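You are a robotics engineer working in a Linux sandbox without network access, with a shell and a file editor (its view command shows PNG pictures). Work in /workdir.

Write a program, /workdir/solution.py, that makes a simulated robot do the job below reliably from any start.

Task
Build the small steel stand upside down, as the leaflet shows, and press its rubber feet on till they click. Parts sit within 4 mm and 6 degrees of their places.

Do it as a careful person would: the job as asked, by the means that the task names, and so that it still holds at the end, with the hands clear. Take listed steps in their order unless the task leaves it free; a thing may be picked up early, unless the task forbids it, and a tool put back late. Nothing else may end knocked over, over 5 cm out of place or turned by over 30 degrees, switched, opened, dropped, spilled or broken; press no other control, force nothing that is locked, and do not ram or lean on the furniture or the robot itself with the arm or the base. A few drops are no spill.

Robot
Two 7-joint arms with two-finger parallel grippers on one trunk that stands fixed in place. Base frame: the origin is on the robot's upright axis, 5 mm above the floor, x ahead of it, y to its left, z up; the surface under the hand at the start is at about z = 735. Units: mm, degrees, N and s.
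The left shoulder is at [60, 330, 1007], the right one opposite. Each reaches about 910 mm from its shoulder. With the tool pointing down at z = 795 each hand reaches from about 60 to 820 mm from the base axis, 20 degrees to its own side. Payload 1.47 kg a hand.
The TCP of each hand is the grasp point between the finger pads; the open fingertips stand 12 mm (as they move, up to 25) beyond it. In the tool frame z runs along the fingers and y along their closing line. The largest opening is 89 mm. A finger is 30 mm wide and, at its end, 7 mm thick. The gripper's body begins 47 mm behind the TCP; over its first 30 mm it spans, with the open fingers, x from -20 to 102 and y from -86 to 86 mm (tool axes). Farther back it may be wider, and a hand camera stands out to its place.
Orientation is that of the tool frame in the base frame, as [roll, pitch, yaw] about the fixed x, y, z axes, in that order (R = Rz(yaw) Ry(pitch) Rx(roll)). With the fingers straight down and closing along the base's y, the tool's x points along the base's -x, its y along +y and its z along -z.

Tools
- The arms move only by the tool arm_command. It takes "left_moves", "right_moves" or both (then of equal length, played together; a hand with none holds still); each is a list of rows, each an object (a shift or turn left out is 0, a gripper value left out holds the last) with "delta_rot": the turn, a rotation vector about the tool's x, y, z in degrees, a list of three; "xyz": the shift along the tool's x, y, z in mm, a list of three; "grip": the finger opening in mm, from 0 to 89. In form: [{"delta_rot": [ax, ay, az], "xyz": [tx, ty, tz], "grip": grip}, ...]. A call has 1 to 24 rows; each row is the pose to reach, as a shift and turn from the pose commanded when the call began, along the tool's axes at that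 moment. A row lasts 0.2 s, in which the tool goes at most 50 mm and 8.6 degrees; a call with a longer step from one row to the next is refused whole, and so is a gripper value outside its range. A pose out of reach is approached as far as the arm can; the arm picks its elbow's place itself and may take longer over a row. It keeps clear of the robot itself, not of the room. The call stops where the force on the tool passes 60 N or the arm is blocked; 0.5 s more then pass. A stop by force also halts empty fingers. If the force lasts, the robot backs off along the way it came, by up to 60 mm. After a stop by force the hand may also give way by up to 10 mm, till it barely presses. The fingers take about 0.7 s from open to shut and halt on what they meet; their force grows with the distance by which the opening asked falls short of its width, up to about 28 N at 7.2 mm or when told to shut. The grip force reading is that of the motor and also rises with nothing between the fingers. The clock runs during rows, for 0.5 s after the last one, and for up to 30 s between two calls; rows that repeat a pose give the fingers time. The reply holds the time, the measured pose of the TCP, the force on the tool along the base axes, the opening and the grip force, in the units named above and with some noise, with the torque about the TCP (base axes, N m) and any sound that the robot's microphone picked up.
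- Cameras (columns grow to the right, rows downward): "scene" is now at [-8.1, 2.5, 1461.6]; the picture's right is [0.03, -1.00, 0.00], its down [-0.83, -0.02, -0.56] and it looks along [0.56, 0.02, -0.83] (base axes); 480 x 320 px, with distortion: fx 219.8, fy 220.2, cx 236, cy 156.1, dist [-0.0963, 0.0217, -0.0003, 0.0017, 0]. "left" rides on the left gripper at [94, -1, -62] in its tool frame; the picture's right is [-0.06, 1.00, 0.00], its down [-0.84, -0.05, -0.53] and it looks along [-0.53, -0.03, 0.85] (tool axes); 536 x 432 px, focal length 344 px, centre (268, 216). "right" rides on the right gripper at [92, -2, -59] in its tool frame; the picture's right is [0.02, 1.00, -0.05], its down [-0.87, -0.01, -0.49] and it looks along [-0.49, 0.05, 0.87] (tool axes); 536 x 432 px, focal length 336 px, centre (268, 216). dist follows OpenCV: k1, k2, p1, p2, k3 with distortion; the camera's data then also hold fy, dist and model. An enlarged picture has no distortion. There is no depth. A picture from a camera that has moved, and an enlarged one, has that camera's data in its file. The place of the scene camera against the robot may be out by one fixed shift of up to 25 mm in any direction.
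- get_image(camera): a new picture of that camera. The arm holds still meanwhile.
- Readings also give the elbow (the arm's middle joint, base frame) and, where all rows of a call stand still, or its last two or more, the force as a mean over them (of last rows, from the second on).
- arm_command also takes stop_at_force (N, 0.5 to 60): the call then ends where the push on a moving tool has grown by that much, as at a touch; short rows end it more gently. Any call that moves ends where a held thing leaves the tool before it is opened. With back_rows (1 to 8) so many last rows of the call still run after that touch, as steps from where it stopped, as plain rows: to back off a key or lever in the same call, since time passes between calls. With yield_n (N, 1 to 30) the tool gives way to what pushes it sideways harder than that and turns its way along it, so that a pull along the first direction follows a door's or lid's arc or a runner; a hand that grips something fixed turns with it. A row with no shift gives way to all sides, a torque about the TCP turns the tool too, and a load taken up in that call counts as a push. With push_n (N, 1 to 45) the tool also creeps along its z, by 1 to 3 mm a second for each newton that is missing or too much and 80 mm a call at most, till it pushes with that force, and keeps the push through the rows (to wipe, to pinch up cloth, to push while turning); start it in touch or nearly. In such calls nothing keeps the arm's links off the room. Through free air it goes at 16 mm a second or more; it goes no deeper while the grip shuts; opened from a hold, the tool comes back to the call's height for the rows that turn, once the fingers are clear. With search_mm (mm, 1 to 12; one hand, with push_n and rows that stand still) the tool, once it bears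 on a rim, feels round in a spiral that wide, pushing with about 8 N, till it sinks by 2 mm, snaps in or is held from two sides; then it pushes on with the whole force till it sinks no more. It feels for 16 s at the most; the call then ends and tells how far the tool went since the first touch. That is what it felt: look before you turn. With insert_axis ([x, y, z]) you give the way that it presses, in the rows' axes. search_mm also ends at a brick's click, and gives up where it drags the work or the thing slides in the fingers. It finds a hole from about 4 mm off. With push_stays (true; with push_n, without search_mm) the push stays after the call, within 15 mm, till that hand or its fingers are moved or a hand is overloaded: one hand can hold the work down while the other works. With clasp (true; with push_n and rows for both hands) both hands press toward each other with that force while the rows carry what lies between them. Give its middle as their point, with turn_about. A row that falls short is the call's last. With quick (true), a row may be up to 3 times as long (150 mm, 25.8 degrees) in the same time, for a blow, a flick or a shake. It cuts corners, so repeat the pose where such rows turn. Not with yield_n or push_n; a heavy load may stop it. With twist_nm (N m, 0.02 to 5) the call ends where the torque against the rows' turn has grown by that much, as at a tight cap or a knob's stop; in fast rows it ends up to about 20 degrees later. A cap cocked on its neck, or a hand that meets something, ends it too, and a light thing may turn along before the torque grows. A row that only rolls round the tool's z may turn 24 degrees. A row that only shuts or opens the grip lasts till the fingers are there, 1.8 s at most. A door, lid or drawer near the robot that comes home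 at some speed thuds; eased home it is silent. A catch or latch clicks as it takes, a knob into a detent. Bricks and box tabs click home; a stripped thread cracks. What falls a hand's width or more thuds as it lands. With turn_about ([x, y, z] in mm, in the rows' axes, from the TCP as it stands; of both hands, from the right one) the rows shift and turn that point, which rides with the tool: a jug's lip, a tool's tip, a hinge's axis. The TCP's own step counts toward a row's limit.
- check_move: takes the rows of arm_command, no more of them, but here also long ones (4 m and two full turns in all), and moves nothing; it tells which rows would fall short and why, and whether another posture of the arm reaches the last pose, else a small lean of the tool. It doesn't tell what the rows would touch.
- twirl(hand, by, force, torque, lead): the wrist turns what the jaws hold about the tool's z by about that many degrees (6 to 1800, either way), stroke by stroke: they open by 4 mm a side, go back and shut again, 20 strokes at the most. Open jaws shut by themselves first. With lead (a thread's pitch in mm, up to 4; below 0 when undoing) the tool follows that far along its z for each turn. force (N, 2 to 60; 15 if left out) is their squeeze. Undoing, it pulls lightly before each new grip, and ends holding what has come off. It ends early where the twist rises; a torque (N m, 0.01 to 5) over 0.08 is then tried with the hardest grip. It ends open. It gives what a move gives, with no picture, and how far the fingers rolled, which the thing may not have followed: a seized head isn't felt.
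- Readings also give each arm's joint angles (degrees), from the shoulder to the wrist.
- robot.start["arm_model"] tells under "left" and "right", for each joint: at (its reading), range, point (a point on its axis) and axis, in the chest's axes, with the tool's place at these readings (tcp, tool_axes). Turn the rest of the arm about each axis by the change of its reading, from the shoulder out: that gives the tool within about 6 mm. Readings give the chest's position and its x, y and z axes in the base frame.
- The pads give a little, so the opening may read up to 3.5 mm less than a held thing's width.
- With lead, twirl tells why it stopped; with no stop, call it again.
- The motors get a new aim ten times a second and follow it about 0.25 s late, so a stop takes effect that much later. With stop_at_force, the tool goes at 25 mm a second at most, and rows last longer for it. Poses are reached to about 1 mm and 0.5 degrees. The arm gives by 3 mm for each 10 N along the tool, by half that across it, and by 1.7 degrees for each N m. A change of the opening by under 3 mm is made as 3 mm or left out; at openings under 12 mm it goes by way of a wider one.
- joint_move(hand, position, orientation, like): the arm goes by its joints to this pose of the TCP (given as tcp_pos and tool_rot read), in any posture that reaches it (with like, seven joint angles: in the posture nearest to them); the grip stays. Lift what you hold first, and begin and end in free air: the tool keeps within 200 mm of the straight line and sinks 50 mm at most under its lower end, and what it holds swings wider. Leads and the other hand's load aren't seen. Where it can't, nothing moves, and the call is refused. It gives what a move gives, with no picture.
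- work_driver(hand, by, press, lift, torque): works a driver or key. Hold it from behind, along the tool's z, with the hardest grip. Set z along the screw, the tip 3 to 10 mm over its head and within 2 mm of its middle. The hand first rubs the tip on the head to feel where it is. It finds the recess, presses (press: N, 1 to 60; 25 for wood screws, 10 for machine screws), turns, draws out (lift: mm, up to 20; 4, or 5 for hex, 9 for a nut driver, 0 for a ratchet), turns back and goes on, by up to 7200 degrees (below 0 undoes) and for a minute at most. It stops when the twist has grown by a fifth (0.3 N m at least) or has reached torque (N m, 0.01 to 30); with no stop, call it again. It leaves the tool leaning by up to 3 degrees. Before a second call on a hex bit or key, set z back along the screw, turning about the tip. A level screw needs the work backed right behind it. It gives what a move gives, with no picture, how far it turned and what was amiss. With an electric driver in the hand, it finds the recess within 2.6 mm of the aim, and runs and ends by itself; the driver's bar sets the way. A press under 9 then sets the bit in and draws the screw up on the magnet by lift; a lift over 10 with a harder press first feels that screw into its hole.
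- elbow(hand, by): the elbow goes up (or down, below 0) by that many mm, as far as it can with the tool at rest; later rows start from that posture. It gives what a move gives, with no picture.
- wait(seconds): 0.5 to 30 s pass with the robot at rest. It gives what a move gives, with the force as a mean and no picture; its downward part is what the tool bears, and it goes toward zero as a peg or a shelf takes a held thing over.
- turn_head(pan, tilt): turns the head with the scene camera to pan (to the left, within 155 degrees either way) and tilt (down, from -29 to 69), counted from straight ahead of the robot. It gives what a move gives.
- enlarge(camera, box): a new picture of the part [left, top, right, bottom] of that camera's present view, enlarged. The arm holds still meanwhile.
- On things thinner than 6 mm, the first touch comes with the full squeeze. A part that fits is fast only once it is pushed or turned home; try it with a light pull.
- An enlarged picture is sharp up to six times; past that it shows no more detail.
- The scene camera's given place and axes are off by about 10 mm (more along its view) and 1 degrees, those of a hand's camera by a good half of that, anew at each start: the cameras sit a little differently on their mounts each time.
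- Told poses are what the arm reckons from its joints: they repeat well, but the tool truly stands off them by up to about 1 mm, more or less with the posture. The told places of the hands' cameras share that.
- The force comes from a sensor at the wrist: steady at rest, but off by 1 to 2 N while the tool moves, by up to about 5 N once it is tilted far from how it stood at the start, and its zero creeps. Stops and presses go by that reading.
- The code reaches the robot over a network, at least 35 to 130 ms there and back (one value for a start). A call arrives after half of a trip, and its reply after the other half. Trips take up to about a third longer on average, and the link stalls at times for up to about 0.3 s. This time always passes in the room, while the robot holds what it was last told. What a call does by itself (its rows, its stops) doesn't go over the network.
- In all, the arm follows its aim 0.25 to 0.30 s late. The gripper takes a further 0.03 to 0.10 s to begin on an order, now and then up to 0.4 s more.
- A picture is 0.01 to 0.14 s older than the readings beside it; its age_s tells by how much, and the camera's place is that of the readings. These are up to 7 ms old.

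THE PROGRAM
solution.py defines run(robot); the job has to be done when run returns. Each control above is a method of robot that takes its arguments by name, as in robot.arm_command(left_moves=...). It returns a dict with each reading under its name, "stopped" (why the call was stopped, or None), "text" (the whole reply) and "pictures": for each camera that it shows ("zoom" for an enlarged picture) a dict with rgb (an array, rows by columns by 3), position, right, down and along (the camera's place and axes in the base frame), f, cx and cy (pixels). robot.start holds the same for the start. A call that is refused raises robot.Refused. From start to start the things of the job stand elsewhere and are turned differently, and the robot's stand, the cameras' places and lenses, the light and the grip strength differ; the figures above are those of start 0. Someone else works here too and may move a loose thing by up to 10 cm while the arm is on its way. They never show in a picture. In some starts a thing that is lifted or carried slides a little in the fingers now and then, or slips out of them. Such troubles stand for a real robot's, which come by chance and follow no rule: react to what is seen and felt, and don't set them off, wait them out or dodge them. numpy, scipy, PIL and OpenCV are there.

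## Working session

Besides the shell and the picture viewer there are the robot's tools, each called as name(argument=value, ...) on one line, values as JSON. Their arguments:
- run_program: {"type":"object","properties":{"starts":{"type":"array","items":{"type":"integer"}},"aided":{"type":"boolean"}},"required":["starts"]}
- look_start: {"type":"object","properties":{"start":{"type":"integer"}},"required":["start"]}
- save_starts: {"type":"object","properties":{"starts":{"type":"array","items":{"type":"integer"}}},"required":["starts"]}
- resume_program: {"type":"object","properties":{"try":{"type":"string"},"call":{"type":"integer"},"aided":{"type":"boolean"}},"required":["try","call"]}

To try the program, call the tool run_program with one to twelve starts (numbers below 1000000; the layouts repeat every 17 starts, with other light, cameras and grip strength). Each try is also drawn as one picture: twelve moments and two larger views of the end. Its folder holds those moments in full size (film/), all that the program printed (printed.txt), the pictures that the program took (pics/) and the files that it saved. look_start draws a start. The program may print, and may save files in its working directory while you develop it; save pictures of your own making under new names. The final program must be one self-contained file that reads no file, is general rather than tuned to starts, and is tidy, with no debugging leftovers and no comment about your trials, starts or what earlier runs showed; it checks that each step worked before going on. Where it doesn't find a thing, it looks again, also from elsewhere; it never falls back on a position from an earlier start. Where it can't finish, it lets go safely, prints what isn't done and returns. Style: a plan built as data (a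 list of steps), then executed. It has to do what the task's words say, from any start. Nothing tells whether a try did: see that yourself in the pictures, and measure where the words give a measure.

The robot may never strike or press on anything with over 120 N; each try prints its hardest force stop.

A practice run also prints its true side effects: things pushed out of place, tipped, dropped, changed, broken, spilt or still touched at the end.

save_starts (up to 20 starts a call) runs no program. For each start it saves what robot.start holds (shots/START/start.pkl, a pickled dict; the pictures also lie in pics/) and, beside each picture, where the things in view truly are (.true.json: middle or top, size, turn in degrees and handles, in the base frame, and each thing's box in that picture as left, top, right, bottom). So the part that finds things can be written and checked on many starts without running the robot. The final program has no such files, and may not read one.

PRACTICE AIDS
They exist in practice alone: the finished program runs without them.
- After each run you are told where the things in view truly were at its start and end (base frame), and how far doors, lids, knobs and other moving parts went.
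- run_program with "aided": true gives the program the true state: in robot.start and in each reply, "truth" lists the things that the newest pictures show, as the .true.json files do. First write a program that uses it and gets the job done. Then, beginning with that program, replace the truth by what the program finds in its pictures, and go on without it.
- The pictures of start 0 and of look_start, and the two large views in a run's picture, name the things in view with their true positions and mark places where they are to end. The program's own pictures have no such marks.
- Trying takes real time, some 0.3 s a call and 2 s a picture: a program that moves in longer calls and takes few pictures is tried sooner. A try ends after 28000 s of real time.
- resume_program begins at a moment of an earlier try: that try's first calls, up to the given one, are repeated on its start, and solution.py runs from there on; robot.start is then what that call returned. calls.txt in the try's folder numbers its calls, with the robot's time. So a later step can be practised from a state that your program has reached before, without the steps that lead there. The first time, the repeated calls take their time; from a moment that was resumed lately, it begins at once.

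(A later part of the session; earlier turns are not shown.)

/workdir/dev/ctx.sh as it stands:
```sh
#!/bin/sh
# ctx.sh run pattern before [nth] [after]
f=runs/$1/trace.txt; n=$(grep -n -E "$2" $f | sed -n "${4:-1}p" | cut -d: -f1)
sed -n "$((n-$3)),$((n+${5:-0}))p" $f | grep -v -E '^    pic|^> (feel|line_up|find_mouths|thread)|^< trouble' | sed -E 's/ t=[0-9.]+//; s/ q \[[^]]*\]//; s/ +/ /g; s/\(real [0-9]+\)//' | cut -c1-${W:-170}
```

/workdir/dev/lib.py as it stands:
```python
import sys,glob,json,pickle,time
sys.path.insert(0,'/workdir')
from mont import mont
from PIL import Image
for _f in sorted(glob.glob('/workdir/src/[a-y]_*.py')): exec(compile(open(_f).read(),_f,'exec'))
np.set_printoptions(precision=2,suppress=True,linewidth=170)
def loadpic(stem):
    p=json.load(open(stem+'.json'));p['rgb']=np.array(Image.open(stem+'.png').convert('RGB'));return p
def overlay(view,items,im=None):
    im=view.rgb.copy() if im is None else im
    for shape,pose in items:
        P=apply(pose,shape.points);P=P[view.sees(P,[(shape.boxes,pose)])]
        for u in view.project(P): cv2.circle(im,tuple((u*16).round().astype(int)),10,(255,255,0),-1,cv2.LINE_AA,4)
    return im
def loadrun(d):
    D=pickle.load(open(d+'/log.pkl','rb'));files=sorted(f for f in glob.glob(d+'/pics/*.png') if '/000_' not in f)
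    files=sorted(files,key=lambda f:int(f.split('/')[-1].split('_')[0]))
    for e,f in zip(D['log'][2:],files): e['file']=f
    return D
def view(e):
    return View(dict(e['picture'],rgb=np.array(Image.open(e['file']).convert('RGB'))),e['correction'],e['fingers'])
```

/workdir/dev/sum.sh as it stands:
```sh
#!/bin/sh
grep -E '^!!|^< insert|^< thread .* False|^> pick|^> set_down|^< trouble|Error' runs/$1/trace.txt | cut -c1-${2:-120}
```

run_program(starts=[35,37,41,42])

```text
start 35: the program ran to its end; ended at 1237 s after 790 calls; force stops 0; side effects: none; picture: runs/018_start35/film.png
truly, at the start (base frame, mm): stand leg middle [484.0, 190.0, 839.0], turned 91.0 degrees; square sleeve middle [649.0, 212.0, 761.0], turned -151.0 degrees; stand leg middle [496.0, -369.0, 839.0], turned 89.0 degrees; square sleeve middle [453.0, -537.0, 768.0], turned 129.0 degrees; stand leg middle [571.0, -394.0, 839.0], turned 91.0 degrees; square sleeve middle [471.0, -474.0, 779.0], turned 147.0 degrees; stand leg middle [558.0, 192.0, 839.0], turned 91.0 degrees; square sleeve middle [264.0, 172.0, 779.0], turned 138.0 degrees; long rail middle [422.0, 67.0, 766.0], turned 178.0 degrees; long rail middle [430.0, 139.0, 766.0], turned -10.0 degrees; short rail middle [457.0, -267.0, 766.0], turned 0.0 degrees; short rail middle [647.0, -281.0, 762.0], turned 76.0 degrees; rubber foot middle [507.0, 261.0, 769.0], turned 75.0 degrees; rubber foot middle [617.0, -465.0, 769.0], turned -12.0 degrees; rubber foot middle [299.0, -292.0, 769.0], turned -104.0 degrees; rubber foot middle [314.0, 5.0, 769.0], turned 148.0 degrees
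truly, at the end (base frame, mm): square sleeve middle [518.0, 2.0, 888.0], turned 91.0 degrees; stand leg middle [370.0, -209.0, 842.0], turned 91.0 degrees; square sleeve middle [370.0, -209.0, 888.0], turned -179.0 degrees; square sleeve middle [523.0, -206.0, 888.0], turned -88.0 degrees; square sleeve middle [366.0, -1.0, 888.0], turned 1.0 degrees; long rail middle [368.0, -106.0, 870.0], turned -89.0 degrees; long rail middle [521.0, -102.0, 870.0], turned 91.0 degrees; short rail middle [442.0, 0.0, 873.0], turned 1.0 degrees; short rail middle [446.0, -208.0, 873.0], turned -179.0 degrees; rubber foot middle [518.0, 2.0, 917.0], turned 1.0 degrees; rubber foot middle [523.0, -206.0, 917.0], turned 91.0 degrees; rubber foot middle [370.0, -209.0, 917.0], turned 1.0 degrees; rubber foot middle [366.0, -1.0, 917.0], turned -178.0 degrees; paint tin middle [578.0, 482.0, 828.0], turned 33.0 degrees; paint tin middle [660.0, -693.0, 828.0], turned 135.0 degrees
The stand is built and its feet are pressed on.

start 37: the program ran to its end; ended at 1216 s after 738 calls; force stops 0; side effects: none; picture: runs/018_start37/film.png
truly, at the start (base frame, mm): stand leg middle [577.0, 265.0, 827.0], turned -173.0 degrees; square sleeve middle [480.0, 130.0, 766.0], turned -82.0 degrees; stand leg middle [615.0, -326.0, 827.0], turned 94.0 degrees; square sleeve middle [468.0, -216.0, 766.0], turned -122.0 degrees; stand leg middle [690.0, -321.0, 827.0], turned 94.0 degrees; square sleeve middle [411.0, -278.0, 766.0], turned 179.0 degrees; stand leg middle [652.0, 269.0, 827.0], turned 94.0 degrees; square sleeve middle [593.0, 351.0, 766.0], turned 56.0 degrees; long rail middle [684.0, 27.0, 753.0], turned -77.0 degrees; long rail middle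 [540.0, 190.0, 753.0], turned -173.0 degrees; short rail middle [747.0, -190.0, 749.0], turned -87.0 degrees; short rail middle [598.0, -195.0, 753.0], turned -6.0 degrees; rubber foot middle [371.0, 225.0, 756.0], turned 30.0 degrees; rubber foot middle [611.0, -458.0, 745.0], turned -13.0 degrees; rubber foot middle [656.0, -273.0, 756.0], turned -44.0 degrees; rubber foot middle [391.0, -25.0, 756.0], turned 47.0 degrees
truly, at the end (base frame, mm): stand leg middle [465.0, 66.0, 829.0], turned 94.0 degrees; square sleeve middle [465.0, 66.0, 876.0], turned 94.0 degrees; square sleeve middle [633.0, -134.0, 876.0], turned -176.0 degrees; square sleeve middle [479.0, -143.0, 876.0], turned -86.0 degrees; square sleeve middle [619.0, 76.0, 876.0], turned 4.0 degrees; long rail middle [625.0, -29.0, 858.0], turned 94.0 degrees; long rail middle [472.0, -39.0, 858.0], turned 94.0 degrees; short rail middle [556.0, -139.0, 860.0], turned -177.0 degrees; short rail middle [542.0, 71.0, 860.0], turned 3.0 degrees; rubber foot middle [619.0, 76.0, 906.0], turned 94.0 degrees; rubber foot middle [479.0, -144.0, 906.0], turned 4.0 degrees; rubber foot middle [633.0, -134.0, 906.0], turned 94.0 degrees; rubber foot middle [465.0, 66.0, 906.0], turned 93.0 degrees
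The stand is built and its feet are pressed on.

start 41: the program ran to its end; ended at 2657 s after 2581 calls; force stops 0; side effects: st sleeve0 was dropped, not set down; picture: runs/018_start41/film.png
truly, at the start (base frame, mm): stand leg middle [451.0, 253.0, 835.0], turned 90.0 degrees; square sleeve middle [281.0, 187.0, 775.0], turned -158.0 degrees; stand leg middle [455.0, -334.0, 835.0], turned 90.0 degrees; square sleeve middle [627.0, -301.0, 757.0], turned -99.0 degrees; stand leg middle [530.0, -333.0, 835.0], turned 4.0 degrees; square sleeve middle [300.0, -253.0, 775.0], turned 178.0 degrees; stand leg middle [524.0, 225.0, 835.0], turned 78.0 degrees; square sleeve middle [375.0, 405.0, 764.0], turned -102.0 degrees; long rail middle [430.0, 138.0, 762.0], turned 172.0 degrees; long rail middle [232.0, 182.0, 762.0], turned -88.0 degrees; short rail middle [593.0, -396.0, 762.0], turned -1.0 degrees; short rail middle [609.0, -252.0, 760.0], turned -176.0 degrees; rubber foot middle [492.0, 338.0, 765.0], turned -26.0 degrees; rubber foot middle [260.0, -64.0, 765.0], turned 38.0 degrees; rubber foot middle [423.0, 380.0, 758.0], turned -70.0 degrees; stand frame middle [407.0, -41.0, 774.0], turned -90.0 degrees
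truly, at the end (base frame, mm): stand leg middle [330.0, 64.0, 838.0], turned 0.0 degrees; square sleeve middle [254.0, 176.0, 768.0], turned 2.0 degrees; stand leg middle [331.0, -145.0, 838.0], turned 91.0 degrees; square sleeve middle [370.0, -341.0, 768.0], turned 2.0 degrees; stand leg middle [484.0, -143.0, 838.0], turned 0.0 degrees; square sleeve middle [331.0, -144.0, 884.0], turned -89.0 degrees; stand leg middle [483.0, 65.0, 838.0], turned 0.0 degrees; square sleeve middle [483.0, 65.0, 884.0], turned 180.0 degrees; long rail middle [483.0, -39.0, 866.0], turned 90.0 degrees; long rail middle [331.0, -41.0, 866.0], turned -90.0 degrees; short rail middle [408.0, -144.0, 868.0], turned 0.0 degrees; short rail middle [407.0, 65.0, 868.0], turned -180.0 degrees; rubber foot middle [492.0, 338.0, 765.0], turned -26.0 degrees; rubber foot middle [260.0, -64.0, 765.0], turned 38.0 degrees; rubber foot middle [405.0, -437.0, 765.0], turned 58.0 degrees; rubber foot middle [423.0, 380.0, 758.0], turned -70.0 degrees
fit long rail 1: the long rail was no longer there
fit long rail 1: the long rail did not come up freely
fit sleeve 2: the left arm stopped in row 4 (left hand): the held thing left the tool; the commanded pose is now the measured one
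fit sleeve 3: the right arm fell short of its aim
fit sleeve 3: the sleeve was not where it seemed to be
fit sleeve 3: the right arm fell short of its aim
fit sleeve 3: the sleeve was not where it seemed to be
fit sleeve 3: the right arm fell short of its aim
fit sleeve 3: the right arm fell short of its aim
fit sleeve 3: the right arm fell short of its aim
let go: the right arm fell short of its aim
let go: the right arm fell short of its aim
let go: the right arm fell short of its aim

start 42: the program ran to its end; ended at 1345 s after 852 calls; force stops 0; side effects: none; picture: runs/018_start42/film.png
truly, at the start (base frame, mm): stand leg middle [548.0, 275.0, 828.0], turned 90.0 degrees; square sleeve middle [676.0, 68.0, 766.0], turned -139.0 degrees; stand leg middle [547.0, -327.0, 828.0], turned 90.0 degrees; square sleeve middle [589.0, -397.0, 766.0], turned -163.0 degrees; stand leg middle [623.0, -327.0, 828.0], turned 90.0 degrees; square sleeve middle [355.0, -281.0, 766.0], turned 28.0 degrees; stand leg middle [625.0, 275.0, 828.0], turned -92.0 degrees; square sleeve middle [506.0, 323.0, 766.0], turned 135.0 degrees; long rail middle [361.0, -77.0, 753.0], turned -89.0 degrees; long rail middle [511.0, 191.0, 753.0], turned 180.0 degrees; short rail middle [392.0, -454.0, 752.0], turned 62.0 degrees; short rail middle [498.0, -284.0, 753.0], turned -152.0 degrees; rubber foot middle [354.0, 348.0, 756.0], turned -105.0 degrees; rubber foot middle [692.0, -356.0, 752.0], turned 146.0 degrees; rubber foot middle [616.0, -173.0, 756.0], turned -12.0 degrees; rubber foot middle [571.0, 407.0, 749.0], turned -172.0 degrees
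truly, at the end (base frame, mm): stand leg middle [422.0, 81.0, 831.0], turned 0.0 degrees; square sleeve middle [578.0, 81.0, 878.0], turned -180.0 degrees; stand leg middle [421.0, -132.0, 831.0], turned 90.0 degrees; square sleeve middle [578.0, -132.0, 878.0], turned 180.0 degrees; stand leg middle [578.0, -133.0, 831.0], turned 90.0 degrees; square sleeve middle [421.0, -132.0, 878.0], turned 90.0 degrees; stand leg middle [578.0, 81.0, 831.0], turned -180.0 degrees; square sleeve middle [422.0, 81.0, 878.0], turned 180.0 degrees; long rail middle [422.0, -26.0, 859.0], turned -90.0 degrees; long rail middle [578.0, -26.0, 859.0], turned 90.0 degrees; short rail middle [500.0, -133.0, 862.0], turned 0.0 degrees; short rail middle [500.0, 81.0, 862.0], turned -180.0 degrees; rubber foot middle [422.0, 81.0, 909.0], turned -180.0 degrees; rubber foot middle [691.0, -355.0, 752.0], turned 148.0 degrees; rubber foot middle [599.0, -386.0, 756.0], turned 180.0 degrees; rubber foot middle [562.0, 208.0, 756.0], turned -167.0 degrees
fit leg 2: the right arm stopped in row 4 (right hand): the held thing left the tool; the commanded pose is now the measured one
fit long rail 2: the long rail was no longer there
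fit foot 2: the end of a leg is not to be seen
fit foot 2: the left arm stopped in row 7 (left hand): the held thing left the tool; the commanded pose is now the measured one
fit foot 2: the foot was no longer there
fit foot 2: the foot was no longer there
fit foot 2: a part was not where it had been
fit foot 2: a part was not where it had been
fit foot 2: the foot stuck above its seat
Not done: fit foot 2; fit foot 3; fit foot 4; press foot 1 till it clicks; press foot 2 till it clicks; press foot 3 till it click
```

```bash
cd /workdir; dev/sum.sh 018_start41 150 | uniq | head -70
```

```text
> pick sleeve cost 6.8 right w24 lean -90 [22.  0. 29.] open 32/32 (real 119)
> set_down [ 369.9 -321.3  768.2] z[ 0.01 -1.   -0.  ] yaw 168.9 (real 140)
> pick leg cost 0.0 right w19 lean 0 [  0.   0. 150.] open 39/33 (real 171)
< insert leg 1 off [-0.68  0.51 -0.16] tilt 0.2
> pick leg cost 0.1 right w19 lean -15 [  3.   0. 149.] open 39/33 (real 227)
< insert leg 3 off [-0.18  1.28 -0.1 ] tilt 0.5
> pick leg cost 0.0 left w19 lean 0 [  0.   0. 150.] open 39/33 (real 283)
< insert leg 0 off [ 1.07 -0.3   0.53] tilt 0.1
> pick leg cost 0.0 left w19 lean 0 [  0.   0. 150.] open 39/33 (real 342)
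< insert leg 2 off [ 1.06 -0.24 -0.2 ] tilt 0.1
> pick long rail cost 0.7 right w30 lean 0 [19.  0. 27.] open 50/44 (real 411)
< trouble pick the long rail was no longer there
< trouble fit the long rail was no longer there
!! fit long rail 1: the long rail was no longer there
> pick long rail cost 0.3 left w30 lean 0 [19.  0. 27.] open 50/44 (real 446)
< trouble pick the long rail did not come up freely
< trouble fit the long rail did not come up freely
!! fit long rail 1: the long rail did not come up freely
> pick long rail cost 0.3 left w30 lean 0 [19.  0. 27.] open 50/44 (real 482)
< insert long rail 0 off [ 0.41  0.26 -0.09] tilt 0.4
> pick long rail cost 2.3 left w30 lean -10 [42.  0. 29.] open 50/44 (real 555)
< insert long rail 1 off [ 0.43 -0.29  0.14] tilt 0.5
> pick short rail cost 2.4 right w30 lean 0 [-30.   0.  27.] open 50/44 (real 626)
< insert short rail 1 off [ 0.07  1.4  -0.4 ] tilt 0.1
> pick short rail cost 2.9 right w30 lean 10 [-32.   0.  29.] open 50/44 (real 707)
< insert short rail 0 off [ 1.47  1.64 -0.46] tilt 0.3
> pick sleeve cost 0.9 right w24 lean -30 [ 6.  0. 40.] open 44/38 (real 788)
< insert sleeve 3 off [-0.    0.33 -0.82] tilt 0.4
> pick sleeve cost 1.1 left w24 lean -30 [16.  0. 43.] open 44/38 (real 853)
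< trouble insert the left arm stopped in row 4 (left hand): the held thing left the tool; the commanded pose is now the measured one
< trouble fit the left arm stopped in row 4 (left hand): the held thing left the tool; the commanded pose is now the measured one
!! fit sleeve 2: the left arm stopped in row 4 (left hand): the held thing left the tool; the commanded pose is now the measured one
> pick sleeve cost 1.7 left w24 lean -15 [ 3.  0. 41.] open 44/38 (real 894)
< insert sleeve 0 off [ 1.44 -0.09 -0.97] tilt 0.1
> pick sleeve cost 2.1 right w24 lean -75 [22.  0. 32.] open 44/38 (real 1005)
< trouble pick the right arm fell short of its aim
< trouble fit the right arm fell short of its aim
!! fit sleeve 3: the right arm fell short of its aim
< trouble inspect the sleeve was not where it seemed to be
< trouble fit the sleeve was not where it seemed to be
!! fit sleeve 3: the sleeve was not where it seemed to be
> pick sleeve cost 2.1 right w24 lean -75 [22.  0. 35.] open 44/38 (real 1774)
< trouble pick the right arm fell short of its aim
< trouble fit the right arm fell short of its aim
!! fit sleeve 3: the right arm fell short of its aim
< trouble inspect the sleeve was not where it seemed to be
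< trouble fit the sleeve was not where it seemed to be
!! fit sleeve 3: the sleeve was not where it seemed to be
< trouble fit the right arm fell short of its aim
!! fit sleeve 3: the right arm fell short of its aim
< trouble fit the right arm fell short of its aim
!! fit sleeve 3: the right arm fell short of its aim
< trouble fit the right arm fell short of its aim
!! fit sleeve 3: the right arm fell short of its aim
!! let go: the right arm fell short of its aim
```

```bash
cd /workdir; dev/sum.sh 018_start42 150 | uniq | tail -42
```

```text
< insert short rail 1 off [1.07 0.09 2.14] tilt 0.2
> pick short rail cost 0.7 right w31 lean 0 [10.  0. 27.] open 39/45 (real 648)
< insert short rail 0 off [-0.06  0.48  1.49] tilt 0.3
> pick sleeve cost 0.5 right w25 lean 0 [ 0.  0. 42.] open 45/39 (real 726)
< insert sleeve 1 off [1.14 0.7  1.4 ] tilt 0.2
> pick sleeve cost 0.8 right w25 lean -30 [ 6.  0. 41.] open 45/39 (real 803)
< insert sleeve 3 off [-0.17  1.46  0.78] tilt 0.3
> pick sleeve cost 0.6 left w25 lean 0 [ 0.  0. 42.] open 45/39 (real 864)
< insert sleeve 2 off [-0.4  -0.72 -1.26] tilt 0.6
> pick sleeve cost 1.6 left w25 lean 0 [ 0.  0. 42.] open 45/39 (real 934)
< insert sleeve 0 off [-0.82  0.36 -1.52] tilt 0.1
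> pick foot cost 0.3 left w27 lean -30 [ 6.  0. 33.] open 47/41 (real 1012)
< insert foot 2 off [-0.02  0.77  1.52] tilt 0.3
> pick foot cost 1.5 left w27 lean -90 [13.  0. 19.] open 47/41 (real 1082)
< trouble find_mouths the end of a leg is not to be seen
< trouble insert the end of a leg is not to be seen
< trouble fit the end of a leg is not to be seen
!! fit foot 2: the end of a leg is not to be seen
> set_down [587.7 187.2 759.8] z[-0.7   0.71  0.  ] yaw 111.1 (real 1113)
< trouble set_down the left arm stopped in row 7 (left hand): the held thing left the tool; the commanded pose is now the measured one
< trouble recover the left arm stopped in row 7 (left hand): the held thing left the tool; the commanded pose is now the measured one
!! fit foot 2: the left arm stopped in row 7 (left hand): the held thing left the tool; the commanded pose is now the measured one
> pick foot cost 1.8 left w27 lean -135 [  9.   0. -16.] open 47/41 (real 1150)
< trouble pick the foot was no longer there
< trouble fit the foot was no longer there
!! fit foot 2: the foot was no longer there
> pick foot cost 1.7 left w27 lean -135 [  9.   0. -16.] open 47/41 (real 1183)
< trouble pick the foot was no longer there
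< trouble fit the foot was no longer there
!! fit foot 2: the foot was no longer there
< trouble inspect a part was not where it had been
< trouble fit a part was not where it had been
!! fit foot 2: a part was not where it had been
< trouble inspect a part was not where it had been
< trouble fit a part was not where it had been
!! fit foot 2: a part was not where it had been
> pick foot cost 1.2 right w27 lean 15 [-12.   0.  32.] open 47/41 (real 1278)
< trouble insert the foot stuck above its seat
< trouble fit the foot stuck above its seat
!! fit foot 2: the foot stuck above its seat
> set_down [ 598.2 -386.   745.5] z[ 0. -0.  1.] yaw -90.3 (real 1324)
!! Not done: fit foot 2; fit foot 3; fit foot 4; press foot 1 till it clicks; press foot 2 till it clicks; press foot 3 till it clicks; press foot 4 t
```

```bash
cd /workdir; W=200 dev/ctx.sh 018_start41 '^> pick sleeve cost 6.8' 6 1 42; echo ......; grep -n 'fell short' runs/018_start41/trace.txt | head -1; n=$(grep -n 'fell short' runs/018_start41/trace.txt | head -1 | cut -d: -f1); sed -n "$((n-9)),$((n+12))p" runs/018_start41/trace.txt | cut -c1-260
```

```text
 r #70 [ 666.8 -316.4 1047.9] tilt [-6.5 -7.3] yaw -41.3 d572 ey-361 F [ 0.3 0.3 -0.1] o 88.7 
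 r #72 [ 558.6 -221.9 1027.3] tilt [-4. -2.8] yaw 123.5 d502 ey-346 F [ 0.2 0.3 -0.2] o 88.7 
 FIT 5 inspect sleeve sup 0.79 d [ 0.14 -2. -1.82] [-0.1 0.27 0.28] pics [26, 27, 28]
< inspect [ 626.88 -301.62 754.87] [ 608. -297.9 754.9] z[ 0.98 -0.2 -0. ] yaw -116.9
> pick sleeve cost 6.8 right w24 lean -90 [22. 0. 29.] open 32/32 
 r #74 [ 617.4 -300.2 1045.9] tilt [-0.3 0.2] yaw -11.5 d561 ey-366 F [-0.2 0.5 -0.1] o 88.7 
 r #75 [ 617.3 -300.2 1045.9] tilt [-0.3 0.2] yaw -11.4 d561 ey-366 F [-0.3 0.6 0. ] o 31.9 
 r #76 [ 618.7 -297.9 821.9] tilt [ 0.2 -0. ] yaw -11.4 d487 ey-390 F [-0.3 -0.1 0.1] o 31.9 
 FIT 6 pick sleeve sup 0.79 d [-0.41 0.84 0.62] [-0.01 0. 0.03] pics [29]
 r #78 [ 618.4 -299.6 777.5] tilt [ 0.2 -0.1] yaw -11.4 d483 ey-393 F [-0.1 0. -0.1] o 31.9 
< feel False [ 1.01 -0.62 0.01] [ 0.18 -0.14 -0.15]
 r #79 [ 618.4 -299.5 777.7] tilt [ 0.2 -0.1] yaw -11.4 d483 ey-393 F [-0.1 0.5 0.2] o 24.4 
 r #80 [ 617.4 -300. 812.4] tilt [ 0.2 -0.1] yaw -11.4 d484 ey-393 F [-0.2 0.2 -0.4] o 24.4 
< feel False [-1. -0.5 -0.3] [ 0. -0. 0.]
> set_down [ 369.9 -321.3 768.2] z[ 0.01 -1. -0. ] yaw 168.9 
 r #81 [ 617.1 -298.7 1056.6] tilt [ 0.2 -0. ] yaw -11.4 d566 ey-367 F [-0.3 0.2 -0.7] o 24.4 
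 r #82 [ 527.4 -312.7 1033.1] tilt [ 0. -0.3] yaw -39.5 d476 ey-320 F [-0.3 0.5 -0.4] o 24.4 
 r #83 [ 437.7 -323.3 1013.4] tilt [-0.1 -0. ] yaw -67.8 d394 ey-257 F [-0.4 0.4 -0.4] o 24.4 
 r #84 [ 370.1 -331.9 996.3] tilt [-0. 0.2] yaw -89.6 d333 ey-215 F [ 0.2 0.3 -0.4] o 24.4 
 r #86 [ 370.1 -332.4 830.7] tilt [ 0. -0.1] yaw -89.0 d244 ey-253 F [ 0. 0.6 -0.4] o 24.4 
 FIT 7 set_down sleeve sup 0.93 d [ 0.29 -0.5 -0.45] [ 0.08 -0.07 -0.43] pics [30, 31]
 FIT 8 set_down sleeve sup 0.93 d [ 0.24 -0.7 -0.39] [ 0. -0. -0.] pics [30, 31]
 r #88 [ 369.7 -332.1 789. ] tilt [ 0. -0.2] yaw -89.4 d235 ey-282 F [0.2 0.4 0.6] o 24.4 ['stopped in row 17 (right hand): the force on the tool changed by as much as was asked; the']
< feel True [0.34 0.11 3.96] [-0.01 -0.29 -0.1 ]
 r #89 [ 369.7 -332.1 789. ] tilt [ 0. -0.1] yaw -89.4 d235 ey-282 F [0. 0.3 0. ] o 32.5 
 r #90 [ 370.2 -332.3 834.1] tilt [ 0. -0.2] yaw -89.4 d245 ey-252 F [0.2 0.4 0.2] o 32.5 
> fit ('leg', 1) 
> inspect leg [ 529.63 -331.8 835.07] 
 r #91 [ 370.2 -332.9 987.5] tilt [ 0. -0.2] yaw -89.4 d326 ey-215 F [0.2 0.4 0. ] o 32.5 
 r #92 [ 418.7 -317. 1005.9] tilt [-7. -8.3] yaw -71.3 d342 ey-224 F [0.3 0.1 0.3] o 32.5 
 r #93 [ 466.6 -302. 1024.5] tilt [-14.2 -16.7] yaw -53.5 d360 ey-229 F [0. 0.1 0.2] o 32.5 
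 r #94 [ 502.8 -292.2 1037.9] tilt [-19. -23.2] yaw -40.1 d374 ey-231 F [ 0.1 0.4 -0.2] o 32.5 
 r #97 [ 569.5 -236.4 1060.4] tilt [-4.7 2.6] yaw 59.6 d549 ey-348 F [0.2 0.3 0. ] o 32.5 
 r #99 [ 569.2 -427.5 1059.3] tilt [5.3 1.5] yaw -75.0 d545 ey-370 F [0. 0.5 0. ] o 32.5 
 FIT 9 inspect leg sup 0.78 d [ 0.18 -1.17 0.04] [ 0.03 -0.26 0.45] pics [33, 34, 35]
< inspect [ 529.8 -332.97 835.11] [ 529.8 -333. 755.9] z[ 0. -0. 1.] yaw 4.2
> pick leg cost 0.0 right w19 lean 0 [ 0. 0. 150.] open 39/33 
......
1125:< trouble pick the right arm fell short of its aim
    r #692 t=1044.0 [-169.8   24.3 1109. ] tilt [  0.9 -25. ] yaw 61.5 q [-11 -92  33  84  62 139  -2] d538 ey-245 F [1.1 0.7 0.7] o 37.7 
    r #693 t=1044.9 [-169.8   24.2 1109. ] tilt [  0.9 -25. ] yaw 61.5 q [-11 -92  33  84  62 139  -2] d538 ey-245 F [1.1 0.6 0.6] o 37.7 
    r #694 t=1045.8 [-169.8   24.3 1109. ] tilt [  0.9 -25. ] yaw 61.5 q [-11 -92  33  84  62 139  -2] d538 ey-245 F [1.2 0.6 0.7] o 37.7 
    r #695 t=1046.6 [-169.8   24.3 1109. ] tilt [  0.9 -25. ] yaw 61.5 q [-11 -92  33  84  62 139  -2] d538 ey-245 F [1.1 0.5 0.6] o 37.7 
    pic 186 f 2227.0
> pick sleeve cost 2.1 right w24 lean -75 [22.  0. 32.] open 44/38 (real 1005)
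    r #697 t=1047.5 [-169.8   24.2 1109. ] tilt [  0.9 -25. ] yaw 61.5 q [-11 -92  33  84  62 139  -2] d538 ey-245 F [1.1 0.5 0.6] o 37.7 
    r #698 t=1048.3 [-169.8   24.3 1109. ] tilt [  0.9 -25. ] yaw 61.5 q [-11 -92  33  84  62 139  -2] d538 ey-245 F [0.9 0.7 0.7] o 37.7 
    r #699 t=1049.1 [-169.8   24.2 1109. ] tilt [  0.9 -25. ] yaw 61.5 q [-11 -92  33  84  62 139  -2] d538 ey-245 F [1.1 0.6 0.8] o 37.7 
< trouble pick the right arm fell short of its aim
< trouble fit the right arm fell short of its aim
!! fit sleeve 3: the right arm fell short of its aim
> recover  (real 1006)
    r #700 t=1050.3 [-169.8   24.3 1109. ] tilt [  0.9 -25. ] yaw 61.5 q [-11 -92  33  84  62 139  -2] d538 ey-245 F [1.2 0.6 0.8] o 37.7 
> fit ('sleeve', 3) (real 1007)
> inspect sleeve [253.23 176.63 766.6 ] (real 1009)
    r #701 t=1052.9 [-169.8   24.3 1109. ] tilt [  0.9 -25. ] yaw 61.5 q [-11 -92  33  84  62 139  -2] d538 ey-245 F [1.2 0.7 0.8] o 37.7 
    r #702 t=1053.7 [-169.8   24.3 1109. ] tilt [  0.9 -25. ] yaw 61.5 q [-11 -92  33  84  62 139  -2] d538 ey-245 F [1.2 0.6 0.7] o 37.7 
    r #703 t=1054.5 [-169.8   24.3 1109. ] tilt [  0.9 -25. ] yaw 61.5 q [-11 -92  33  84  62 139  -2] d538 ey-245 F [1.1 0.6 0.7] o 37.7 
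    r #704 t=1055.4 [-169.8   24.3 1109. ] tilt [  0.9 -25. ] yaw 61.5 q [-11 -92  33  84  62 139  -2] d538 ey-245 F [1.1 0.7 0.8] o 37.7 
    r #705 t=1056.2 [-169.8   24.3 1109. ] tilt [  0.9 -25. ] yaw 61.5 q [-11 -92  33  84  62 139  -2] d538 ey-245 F [1.1 0.8 0.8] o 37.7 
    r #706 t=1057.0 [-169.8   24.3 1109. ] tilt [  0.9 -25. ] yaw 61.5 q [-11 -92  33  84  62 139  -2] d538 ey-245 F [1.  0.8 0.8] o 37.7 
```

```bash
cd /workdir; W=230 dev/ctx.sh 018_start41 '^> pick sleeve cost 1.1' 3 1 16; echo ......; n=$(grep -n '^< insert sleeve 0' runs/018_start41/trace.txt | head -1 | cut -d: -f1); sed -n "$((n-2)),$((n+26))p" runs/018_start41/trace.txt | cut -c1-200
```

```text
 l #560 [364.1 102.7 991.3] tilt [30. 0.4] yaw -89.4 d457 ey208 F [-0.5 -0.5 -0.4] o 44.4 
> pick sleeve cost 1.1 left w24 lean -30 [16. 0. 43.] open 44/38 
 l #562 [315.5 200.6 991. ] tilt [-11.5 28. ] yaw 22.3 d387 ey188 F [-0.6 -0.5 -0.5] o 44.4 
 l #563 [315.6 200.6 991.1] tilt [-11.4 28. ] yaw 22.2 d387 ey188 F [-0.5 -0.5 -0.5] o 44.4 
 l #564 [315.6 202. 836.4] tilt [-11.3 27.8] yaw 22.2 d321 ey198 F [-0.4 -0.4 -0.4] o 44.4 
 FIT 90 pick sleeve sup 0.88 d [-0.59 -0.31 0.55] [-0. -0. 0.02] pics [166]
 l #566 [294.5 191.7 797.2] tilt [-11.4 27.7] yaw 22.2 d297 ey197 F [-0.6 -0.4 -0.5] o 44.4 
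< feel False [ 0.4 -0.7 -0.5] [-0.08 -0.03 0.05]
 l #567 [294.6 191.7 797.2] tilt [-11.4 27.6] yaw 22.2 d296 ey197 F [-0.6 -0.7 -0.4] o 24.1 
 l #568 [294.7 192.7 832.1] tilt [-11.4 27.7] yaw 22.2 d302 ey197 F [-0.4 -0.4 -1.1] o 24.1 
< feel False [ 0.1 1. -0.1] [-0.04 0.09 0. ]
> insert sleeve 2 
 l #569 [294.2 191.2 954.8] tilt [-11.4 27.4] yaw 22.2 d349 ey182 F [-0.3 -0.8 -0.3] o 0.0 ['stopped in row 4 (left hand): the held thing left the tool; the commanded pose is now the ']
 l #570 [294.2 191.5 954.5] tilt [-11.3 27.6] yaw 22.1 d349 ey182 F [-0.5 -0.5 -0.6] o 0.0 
......
    pic 180 f 892.2
  FIT 100 insert sleeve sup 0.86 d [-0.24  0.18 -0.75] [-0.21 -0.12 -0.07] pics [180]
< insert sleeve 0 off [ 1.44 -0.09 -0.97] tilt 0.1
> fit ('sleeve', 3) (real 938)
> inspect sleeve [253.12 176.23 768.73] (real 940)
    l #620 t=971.8 [483.   53.9 989.7] tilt [12.5  0.1] yaw -90.2 q [ 14  13  26  97 -16  80 -46] d517 ey280 F [-0.5 -0.6 -0.5] o 37.7 
    l #621 t=973.2 [361.3 153.8 990.1] tilt [-11.5   2.8] yaw -95.8 q [  6 -27  15 139  20  68 -84] d345 ey326 F [-0.1 -0.7 -0.3] o 37.7 
    l #622 t=974.6 [271.3 227.9 991. ] tilt [-29.5   5.3] yaw -100.2 q [   5  -51   -7  156   25   80 -104] d261 ey354 F [-0.3 -0.6  0. ] o 37.7 
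    pic 181 f 392.4
    pic 182 f 2354.5
    l #625 t=976.2 [238.6 181.  992.8] tilt [-16.3   1.7] yaw -115.5 q [  13  -59    8  158   23   79 -102] d250 ey375 F [-0.4 -0.5 -0.1] o 37.7 
    l #626 t=977.6 [205.9 132.8 994.7] tilt [-3.4 -2. ] yaw -131.9 q [  20  -57   23  153   21   80 -101] d275 ey388 F [-0.6 -0.5 -0.2] o 37.7 
    l #627 t=978.9 [190.1 109.9 995.5] tilt [ 3.  -3.9] yaw -139.8 q [  23  -53   30  148   19   80 -101] d299 ey386 F [-0.3 -0.5 -0.3] o 37.7 
    pic 183 f 1747.7
    l #629 t=980.4 [230.3 111.2 995.8] tilt [ 3.5 -1.6] yaw -112.0 q [ 10 -48  34 144  21  80 -82] d317 ey336 F [-0.4 -0.6 -0.2] o 37.7 
    l #630 t=981.8 [270.5 111.8 996.2] tilt [3.6 0.7] yaw -84.2 q [ -2 -42  38 139  22  80 -61] d340 ey292 F [-0.3 -0.4 -0.3] o 37.7 
    l #631 t=983.2 [309.5 113.  995.6] tilt [3.5 2.6] yaw -57.0 q [-14 -37  45 134  23  79 -39] d364 ey259 F [-0.3 -0.5 -0.4] o 37.7 
    l #632 t=984.4 [320.2 113.1 995.5] tilt [4.  3.2] yaw -49.4 q [-17 -35  47 132  23  80 -32] d373 ey252 F [-0.2 -0.3 -0.5] o 37.7 
    pic 184 f 1710.1
  FIT 101 inspect sleeve sup 0.79 d [ 0.11  0.39 -2.13] [-0.24 -0.27  0.07] pics [182, 183, 184]
< inspect [253.23 176.63 766.6 ] [272.4 175.1 766.6] z[-1.    0.08 -0.  ] yaw -6.0
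    l #634 t=989.9 [ 409.7  460.6 1097.5] tilt [-0.2  0.1] yaw -0.3 q [-44 -21  19 115   7  85 -28] d450 ey276 F [-0.4 -0.5 -0.4] o 37.7 
    r #635 t=991.5 [ 266.7 -387.9 1098.5] tilt [ 0.1 -4.4] yaw 10.7 q [  9 -57 -13 137 -11  95 -10] d354 ey-376 F [1.1 0.5 0.3] o 37.7 
    r #636 t=992.9 [ 124.4 -316.1 1099.1] tilt [-0.1 -8.9] yaw 20.9 q [ 12 -86   2 143   0 115  -9] d328 ey-388 F [1.  0.5 0. ] o 37.7 
    r #637 t=994.4 [ -18.8 -243.6 1101.8] tilt [ -0.  -13.3] yaw 31.3 q [  13 -100   16  132   18  134   -5] d359 ey-384 F [0.7 0.5 0.3] o 37.7 
    r #638 t=997.5 [-389.4  -57.2 1108.3] tilt [  0.6 -24. ] yaw 58.4 q [-15 -64  46  21  98 147  68] d647 ey-231 F [1.  0.2 0.5] o 37.7 
    r #639 t=998.6 [-390.3  -56.6 1108.8] tilt [  0.7 -23.7] yaw 58.2 q [-15 -64  45  21  99 146  68] d647 ey-231 F [1.6 0.6 0.4] o 37.7 
    r #640 t=999.4 [-390.3  -57.1 1108.3] tilt [  0.6 -23.8] yaw 58.3 q [-15 -64  46  20 100 146  70] d647 ey-228 F [1.1 0.5 0.4] o 37.7 
    r #641 t=1000.2 [-390.3  -57.  1108.2] tilt [  0.6 -23.8] yaw 58.3 q [-15 -64  46  20 100 146  70] d647 ey-228 F [1.  0.6 0.4] o 37.7 
```

```bash
cd /workdir; for r in 35 37; do dev/sum.sh 018_start$r 100 | grep -v -E 'insert|lean (-?[0-9]|-?1[0-9]|-?20|-?30) ' ; echo; done; n=$(grep -n '^> pick foot cost 1.5' runs/018_start42/trace.txt | head -1 | cut -d: -f1); sed -n "$((n-14)),\$p" runs/018_start42/trace.txt | grep -v -E '^    (pic|[lr] )|^> (feel|line_up|find_mouths|thread)|trouble' | cut -c1-170
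```

```text
> pick sleeve cost 5.3 left w24 lean -90 [22.  0. 21.] open 44/38 (real 116)
> set_down [404.  241.9 772.4] z[0.69 0.72 0.  ] yaw -35.9 (real 134)
> pick sleeve cost 2.2 left w24 lean 60 [-20.   0.  38.] open 44/38 (real 896)
!! The stand is built and its feet are pressed on.

> set_down [ 631.3 -389.5  746.7] z[0. 0. 1.] yaw 3.6 (real 589)
!! The stand is built and its feet are pressed on.

  FIT 120 inspect foot sup 0.76 d [-0.42 -0.72 -0.25] [-1.43  0.34 -0.97] pics [193, 194, 195]
< inspect [571.56 406.9  747.27] [572.8 397.5 747.3] z[-0.13  0.99 -0.  ] yaw -114.2
> pick foot cost 1.5 left w27 lean -90 [13.  0. 19.] open 47/41 (real 1082)
  FIT 121 pick foot sup 0.54 d [-0.08  0.3  -0.46] [-0.01  0.   -0.12] pics [198]
< feel False [0.2  0.41 0.49] [ 0.13 -0.19 -0.07]
< feel False [-0.1 -0.9  0. ] [ 0. -0. -0.]
> insert foot 0 (real 1096)
  FIT 122 find_mouths leg_end sup 0.00 d [0. 0. 0.] [ 0. -0. -0.] pics [196, 197]
!! fit foot 2: the end of a leg is not to be seen
> recover  (real 1110)
< feel False [0.1  0.   0.49] [ 0. -0. -0.]
> set_down [587.7 187.2 759.8] z[-0.7   0.71  0.  ] yaw 111.1 (real 1113)
!! fit foot 2: the left arm stopped in row 7 (left hand): the held thing left the tool; the commanded pose is now the measured one
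> recover  (real 1124)
> forget foot [581.09 194.01 905.93] (real 1125)
> fit ('foot', 2) (real 1126)
> find ('foot', 123) (real 1131)
< find foot False [ 617. -172.  755.]t1 [ 692. -356.  752.]t35 [562. 209. 754.]t0
> inspect foot [562.4  208.76 754.15] (real 1133)
  FIT 124 inspect foot sup 0.60 d [-0.44 -0.84  1.74] [0.04 0.48 1.75] pics [204, 205, 206]
  FIT 125 inspect foot sup 0.58 d [-0.12 -0.09 -1.02] [-0.34 -0.1   0.03] pics [204, 205, 206]
< inspect [561.84 207.83 754.87] [561.8 207.8 764.4] z[-0. -0. -1.] yaw 12.6
> pick foot cost 1.8 left w27 lean -135 [  9.   0. -16.] open 47/41 (real 1150)
  FIT 126 pick foot sup 0.39 d [ 0.37 -0.66  0.27] [ 0.    0.   -0.05] pics [207]
> forget foot [561.84 207.83 754.87] (real 1158)
!! fit foot 2: the foot was no longer there
> recover  (real 1158)
> fit ('foot', 2) (real 1160)
> find ('foot', 127) (real 1164)
< find foot False [ 617. -172.  755.]t1 [ 692. -356.  752.]t35 [562. 207. 752.]t0
> inspect foot [561.98 207.29 751.54] (real 1166)
  FIT 128 inspect foot sup 0.61 d [0.25 0.62 5.14] [0.19 0.45 0.65] pics [212, 213, 214]
  FIT 129 inspect foot sup 0.54 d [-0.1   0.04 -0.65] [-0.07  0.03  0.06] pics [212, 213, 214]
< inspect [562.13 207.95 756.04] [562.1 208.  765.6] z[-0.  0. -1.] yaw 12.6
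> pick foot cost 1.7 left w27 lean -135 [  9.   0. -16.] open 47/41 (real 1183)
  FIT 130 pick foot sup 0.35 d [ 0.4  -0.54 -0.21] [ 0.    0.   -0.11] pics [215]
> forget foot [562.13 207.95 756.04] (real 1190)
!! fit foot 2: the foot was no longer there
> recover  (real 1190)
> fit ('foot', 2) (real 1192)
> find ('foot', 131) (real 1197)
< find foot False [ 617. -172.  755.]t1 [ 692. -356.  752.]t35 [299. 282. 745.]t0
> inspect foot [299.12 281.69 744.71] (real 1199)
> forget foot [299.12 281.69 744.71] (real 1202)
> find ('foot', 132) (real 1236)
< find foot False [ 617. -172.  755.]t1 [ 692. -356.  752.]t35
> find ('foot', 133) (real 1237)
< find foot True [ 617. -172.  755.]t1 [ 692. -356.  752.]t35 [558. 211. 764.]t34
!! fit foot 2: a part was not where it had been
> recover  (real 1241)
> fit ('foot', 2) (real 1245)
> inspect foot [558.43 211.44 763.79] (real 1246)
> forget foot [558.43 211.44 763.79] (real 1250)
> find ('foot', 134) (real 1254)
< find foot False [ 617. -172.  755.]t1 [ 692. -356.  752.]t35 [260. 137. 748.]t90
!! fit foot 2: a part was not where it had been
> recover  (real 1255)
> fit ('foot', 2) (real 1257)
> inspect foot [ 616.5  -172.26  755.08] (real 1258)
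  FIT 135 inspect foot sup 0.87 d [-0.79 -0.04  0.94] [ 0.29  0.66 -0.47] pics [228, 229, 230]
< inspect [ 615.72 -172.3   756.02] [ 615.7 -172.3  746.5] z[-0. -0.  1.] yaw -12.4
> pick foot cost 1.2 right w27 lean 15 [-12.   0.  32.] open 47/41 (real 1278)
  FIT 136 pick foot sup 0.76 d [ 0.99 -0.8   0.63] [ 0.   -0.   -0.09] pics [233]
< feel False [0.36 0.67 0.25] [ 0.08 -0.11  0.26]
< feel False [-0.3  0.   0.3] [ 0.  0. -0.]
> insert foot 3 (real 1289)
  FIT 137 find_mouths leg_end sup 0.64 d [ 0.87 -0.69  0.87] [-0.33  0.11 -0.2 ] pics [231, 232]
< find_mouths [ 0.89  1.16 16.83]
  FIT 138 insert foot sup 0.79 d [-1.39  0.42  1.25] [-0.15 -0.58  0.19] pics [234, 235]
  FIT 139 insert foot sup 0.74 d [-1.49  0.48  1.35] [ 0.01 -0.01  0.01] pics [234, 235]
  FIT 140 find_mouths leg_end sup 0.43 d [-0.01 -0.72  1.51] [0.87 0.01 3.88] pics [231, 232, 235]
< find_mouths [ 0.88  0.44 18.35]
< line_up [[0.27, 0.3, 0.84]]
< feel False [ 0.24  0.4  -0.09] [-0.1  -0.04  0.27]
  FIT 141 thread foot sup 0.93 d [ 1.93  0.08 -0.85] [-0.1  -2.59  0.13] pics [236]
  FIT 142 thread foot sup 0.81 d [ 1.12  0.12 -0.54] [-0. -0.  0.] pics [236]
< thread foot True
< feel True [0.9  0.65 7.77] [ 0.11 -0.22 -0.38]
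!! fit foot 2: the foot stuck above its seat
> recover  (real 1315)
< feel False [0.6  0.4  0.27] [ 0.01 -0.1  -0.03]
> set_down [ 598.2 -386.   745.5] z[ 0. -0.  1.] yaw -90.3 (real 1324)
  FIT 143 set_down foot sup 0.93 d [-0.18  0.04 -0.52] [ 0.   -2.28  0.07] pics [237, 238]
  FIT 144 set_down foot sup 0.73 d [-0.22  0.08 -0.6 ] [-0. -0.  0.] pics [237, 238]
< feel True [-0.    0.24  6.52] [ 0.08  0.03 -0.23]
!! Not done: fit foot 2; fit foot 3; fit foot 4; press foot 1 till it clicks; press foot 2 till it clicks; press foot 3 till it clicks; press foot 4 till it clicks; take 
```

```bash
cd /workdir; cat dev/fitshow.py; python3 dev/fitshow.py 018_start42 fit124 fit126 fit138 fit140l fit141; W=200 dev/ctx.sh 018_start42 '^!! fit foot 2: the foot stuck' 22 1 1
```

```text
import sys
exec(open('/workdir/dev/lib.py').read())
run_=sys.argv[1]; D=loadrun('/workdir/runs/'+run_); B=Bench(D['F'],D['s'])
ims=[]
for a in sys.argv[2:]:
    if a[0]=='p':
        im=view(D['log'][int(a[1:])]).rgb.copy(); cv2.putText(im,a,(5,25),0,0.8,(255,0,255),2); ims.append(im); continue
    f=D['fits'][int(a.rstrip('l'))]
    shape=B.leg_end if f['kind']=='leg_end' else B.shapes[f['kind']]
    for n in f['views'][-1 if a[-1]=='l' else 0:]:
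        v=view(D['log'][n])
        if f.get('held'): T=D['log'][f['views'][-1]]['fingers'][1]; v=v.carried_to(T); shape=HeldShape(shape,inv(T)@f['pose'])
        im=overlay(v,[(shape,f['out'][0])]); cv2.putText(im,f"{a} p{n} {f['tag']} {f['out'][1]:.2f}",(5,25),0,0.8,(255,0,255),2); ims.append(im)
W=max(i.shape[1] for i in ims);H=max(i.shape[0] for i in ims)
ims=[cv2.resize(i,(W,H)) for i in ims]
cols=min(len(ims),2 if len(ims)<=4 else 3)
while len(ims)%cols: ims.append(np.zeros_like(ims[0]))
M=np.vstack([np.hstack(ims[i:i+cols]) for i in range(0,len(ims),cols)])
s=min(1,1500/M.shape[1]); Image.fromarray(cv2.resize(M,None,fx=s,fy=s,interpolation=cv2.INTER_AREA)).save('/tmp/m.png'); print(M.shape)
 FIT 138 insert foot sup 0.79 d [-1.39 0.42 1.25] [-0.15 -0.58 0.19] pics [234, 235]
 FIT 139 insert foot sup 0.74 d [-1.49 0.48 1.35] [ 0.01 -0.01 0.01] pics [234, 235]
 FIT 140 find_mouths leg_end sup 0.43 d [-0.01 -0.72 1.51] [0.87 0.01 3.88] pics [231, 232, 235]
< find_mouths [ 0.88 0.44 18.35]
 r #836 [ 422.9 -142.2 952.7] tilt [15.2 1.4] yaw 93.7 d362 ey-357 F [-0.1 1.1 -0.8] o 26.8 
< line_up [[0.27, 0.3, 0.84]]
 r #837 [ 422.6 -142. 943.3] tilt [15. 1.] yaw 93.7 d356 ey-355 F [-0.1 0.9 -0.4] o 26.8 
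< feel False [ 0.24 0.4 -0.09] [-0.1 -0.04 0.27]
 FIT 141 thread foot sup 0.93 d [ 1.93 0.08 -0.85] [-0.1 -2.59 0.13] pics [236]
 FIT 142 thread foot sup 0.81 d [ 1.12 0.12 -0.54] [-0. -0. 0.] pics [236]
< thread foot True
 r #839 [ 423.2 -142.7 942. ] tilt [15.2 0.6] yaw 93.1 d354 ey-355 F [-1.3 0.7 -0.1] o 26.8 ['stopped in row 3 (right hand): the force on the tool changed by as much as was asked; the ']
< feel True [0.9 0.65 7.77] [ 0.11 -0.22 -0.38]
 r #840 [ 423.4 -142.7 942.1] tilt [15.2 0.6] yaw 93.1 d355 ey-355 F [-0.9 1.1 -0.7] o 26.8 
!! fit foot 2: the foot stuck above its seat
> recover Traceback (most recent call last):
  File "/workdir/dev/fitshow.py", line 8, in <module>
    f=D['fits'][int(a.rstrip('l'))]
                ~~~^^^^^^^^^^^^^^^
ValueError: invalid literal for int() with base 10: 'fit124'
```

View /tmp/m.png

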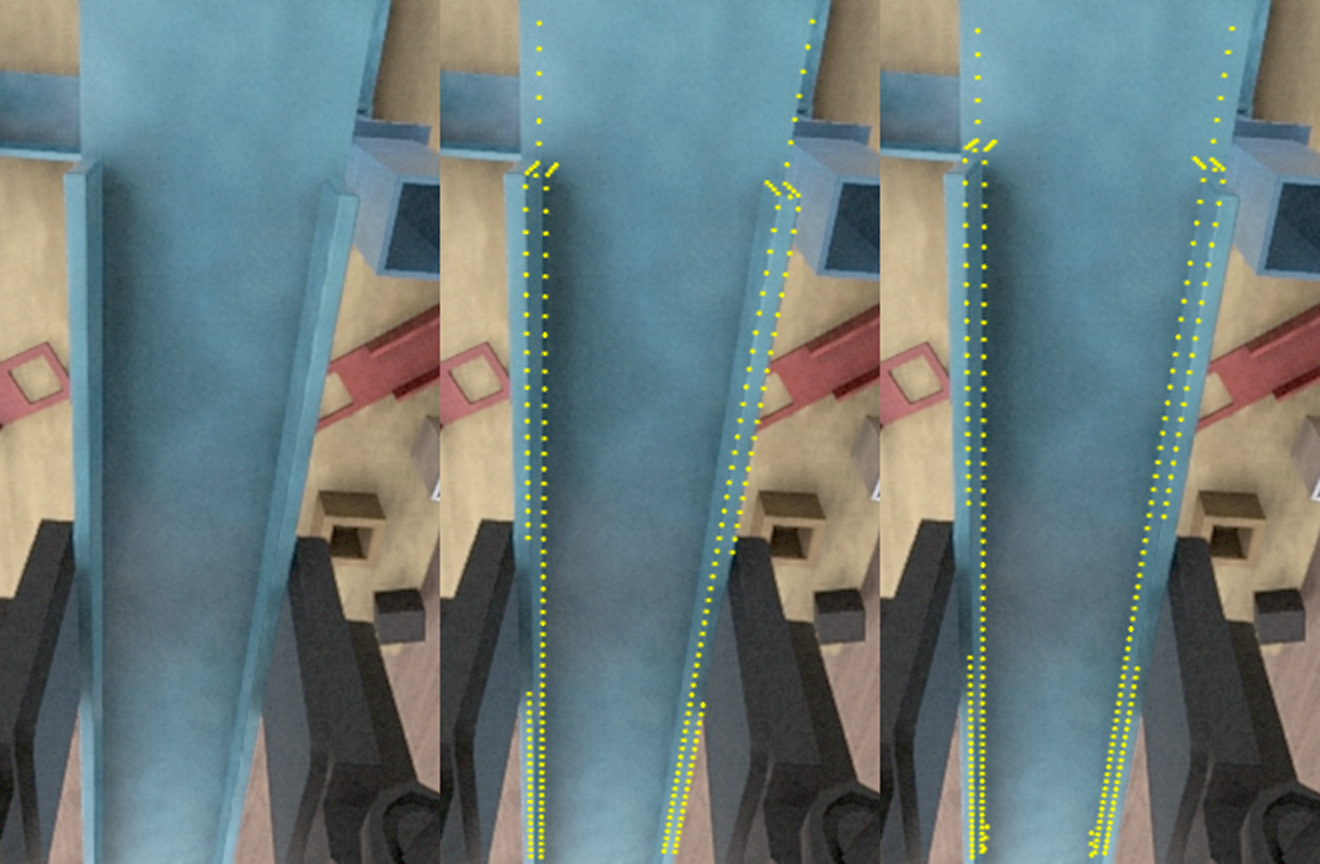

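```bash
cd /workdir; python3 dev/fitshow.py 018_start42 124 126 138 140l 141 143l
```

```text
(1296, 1608, 3)
```

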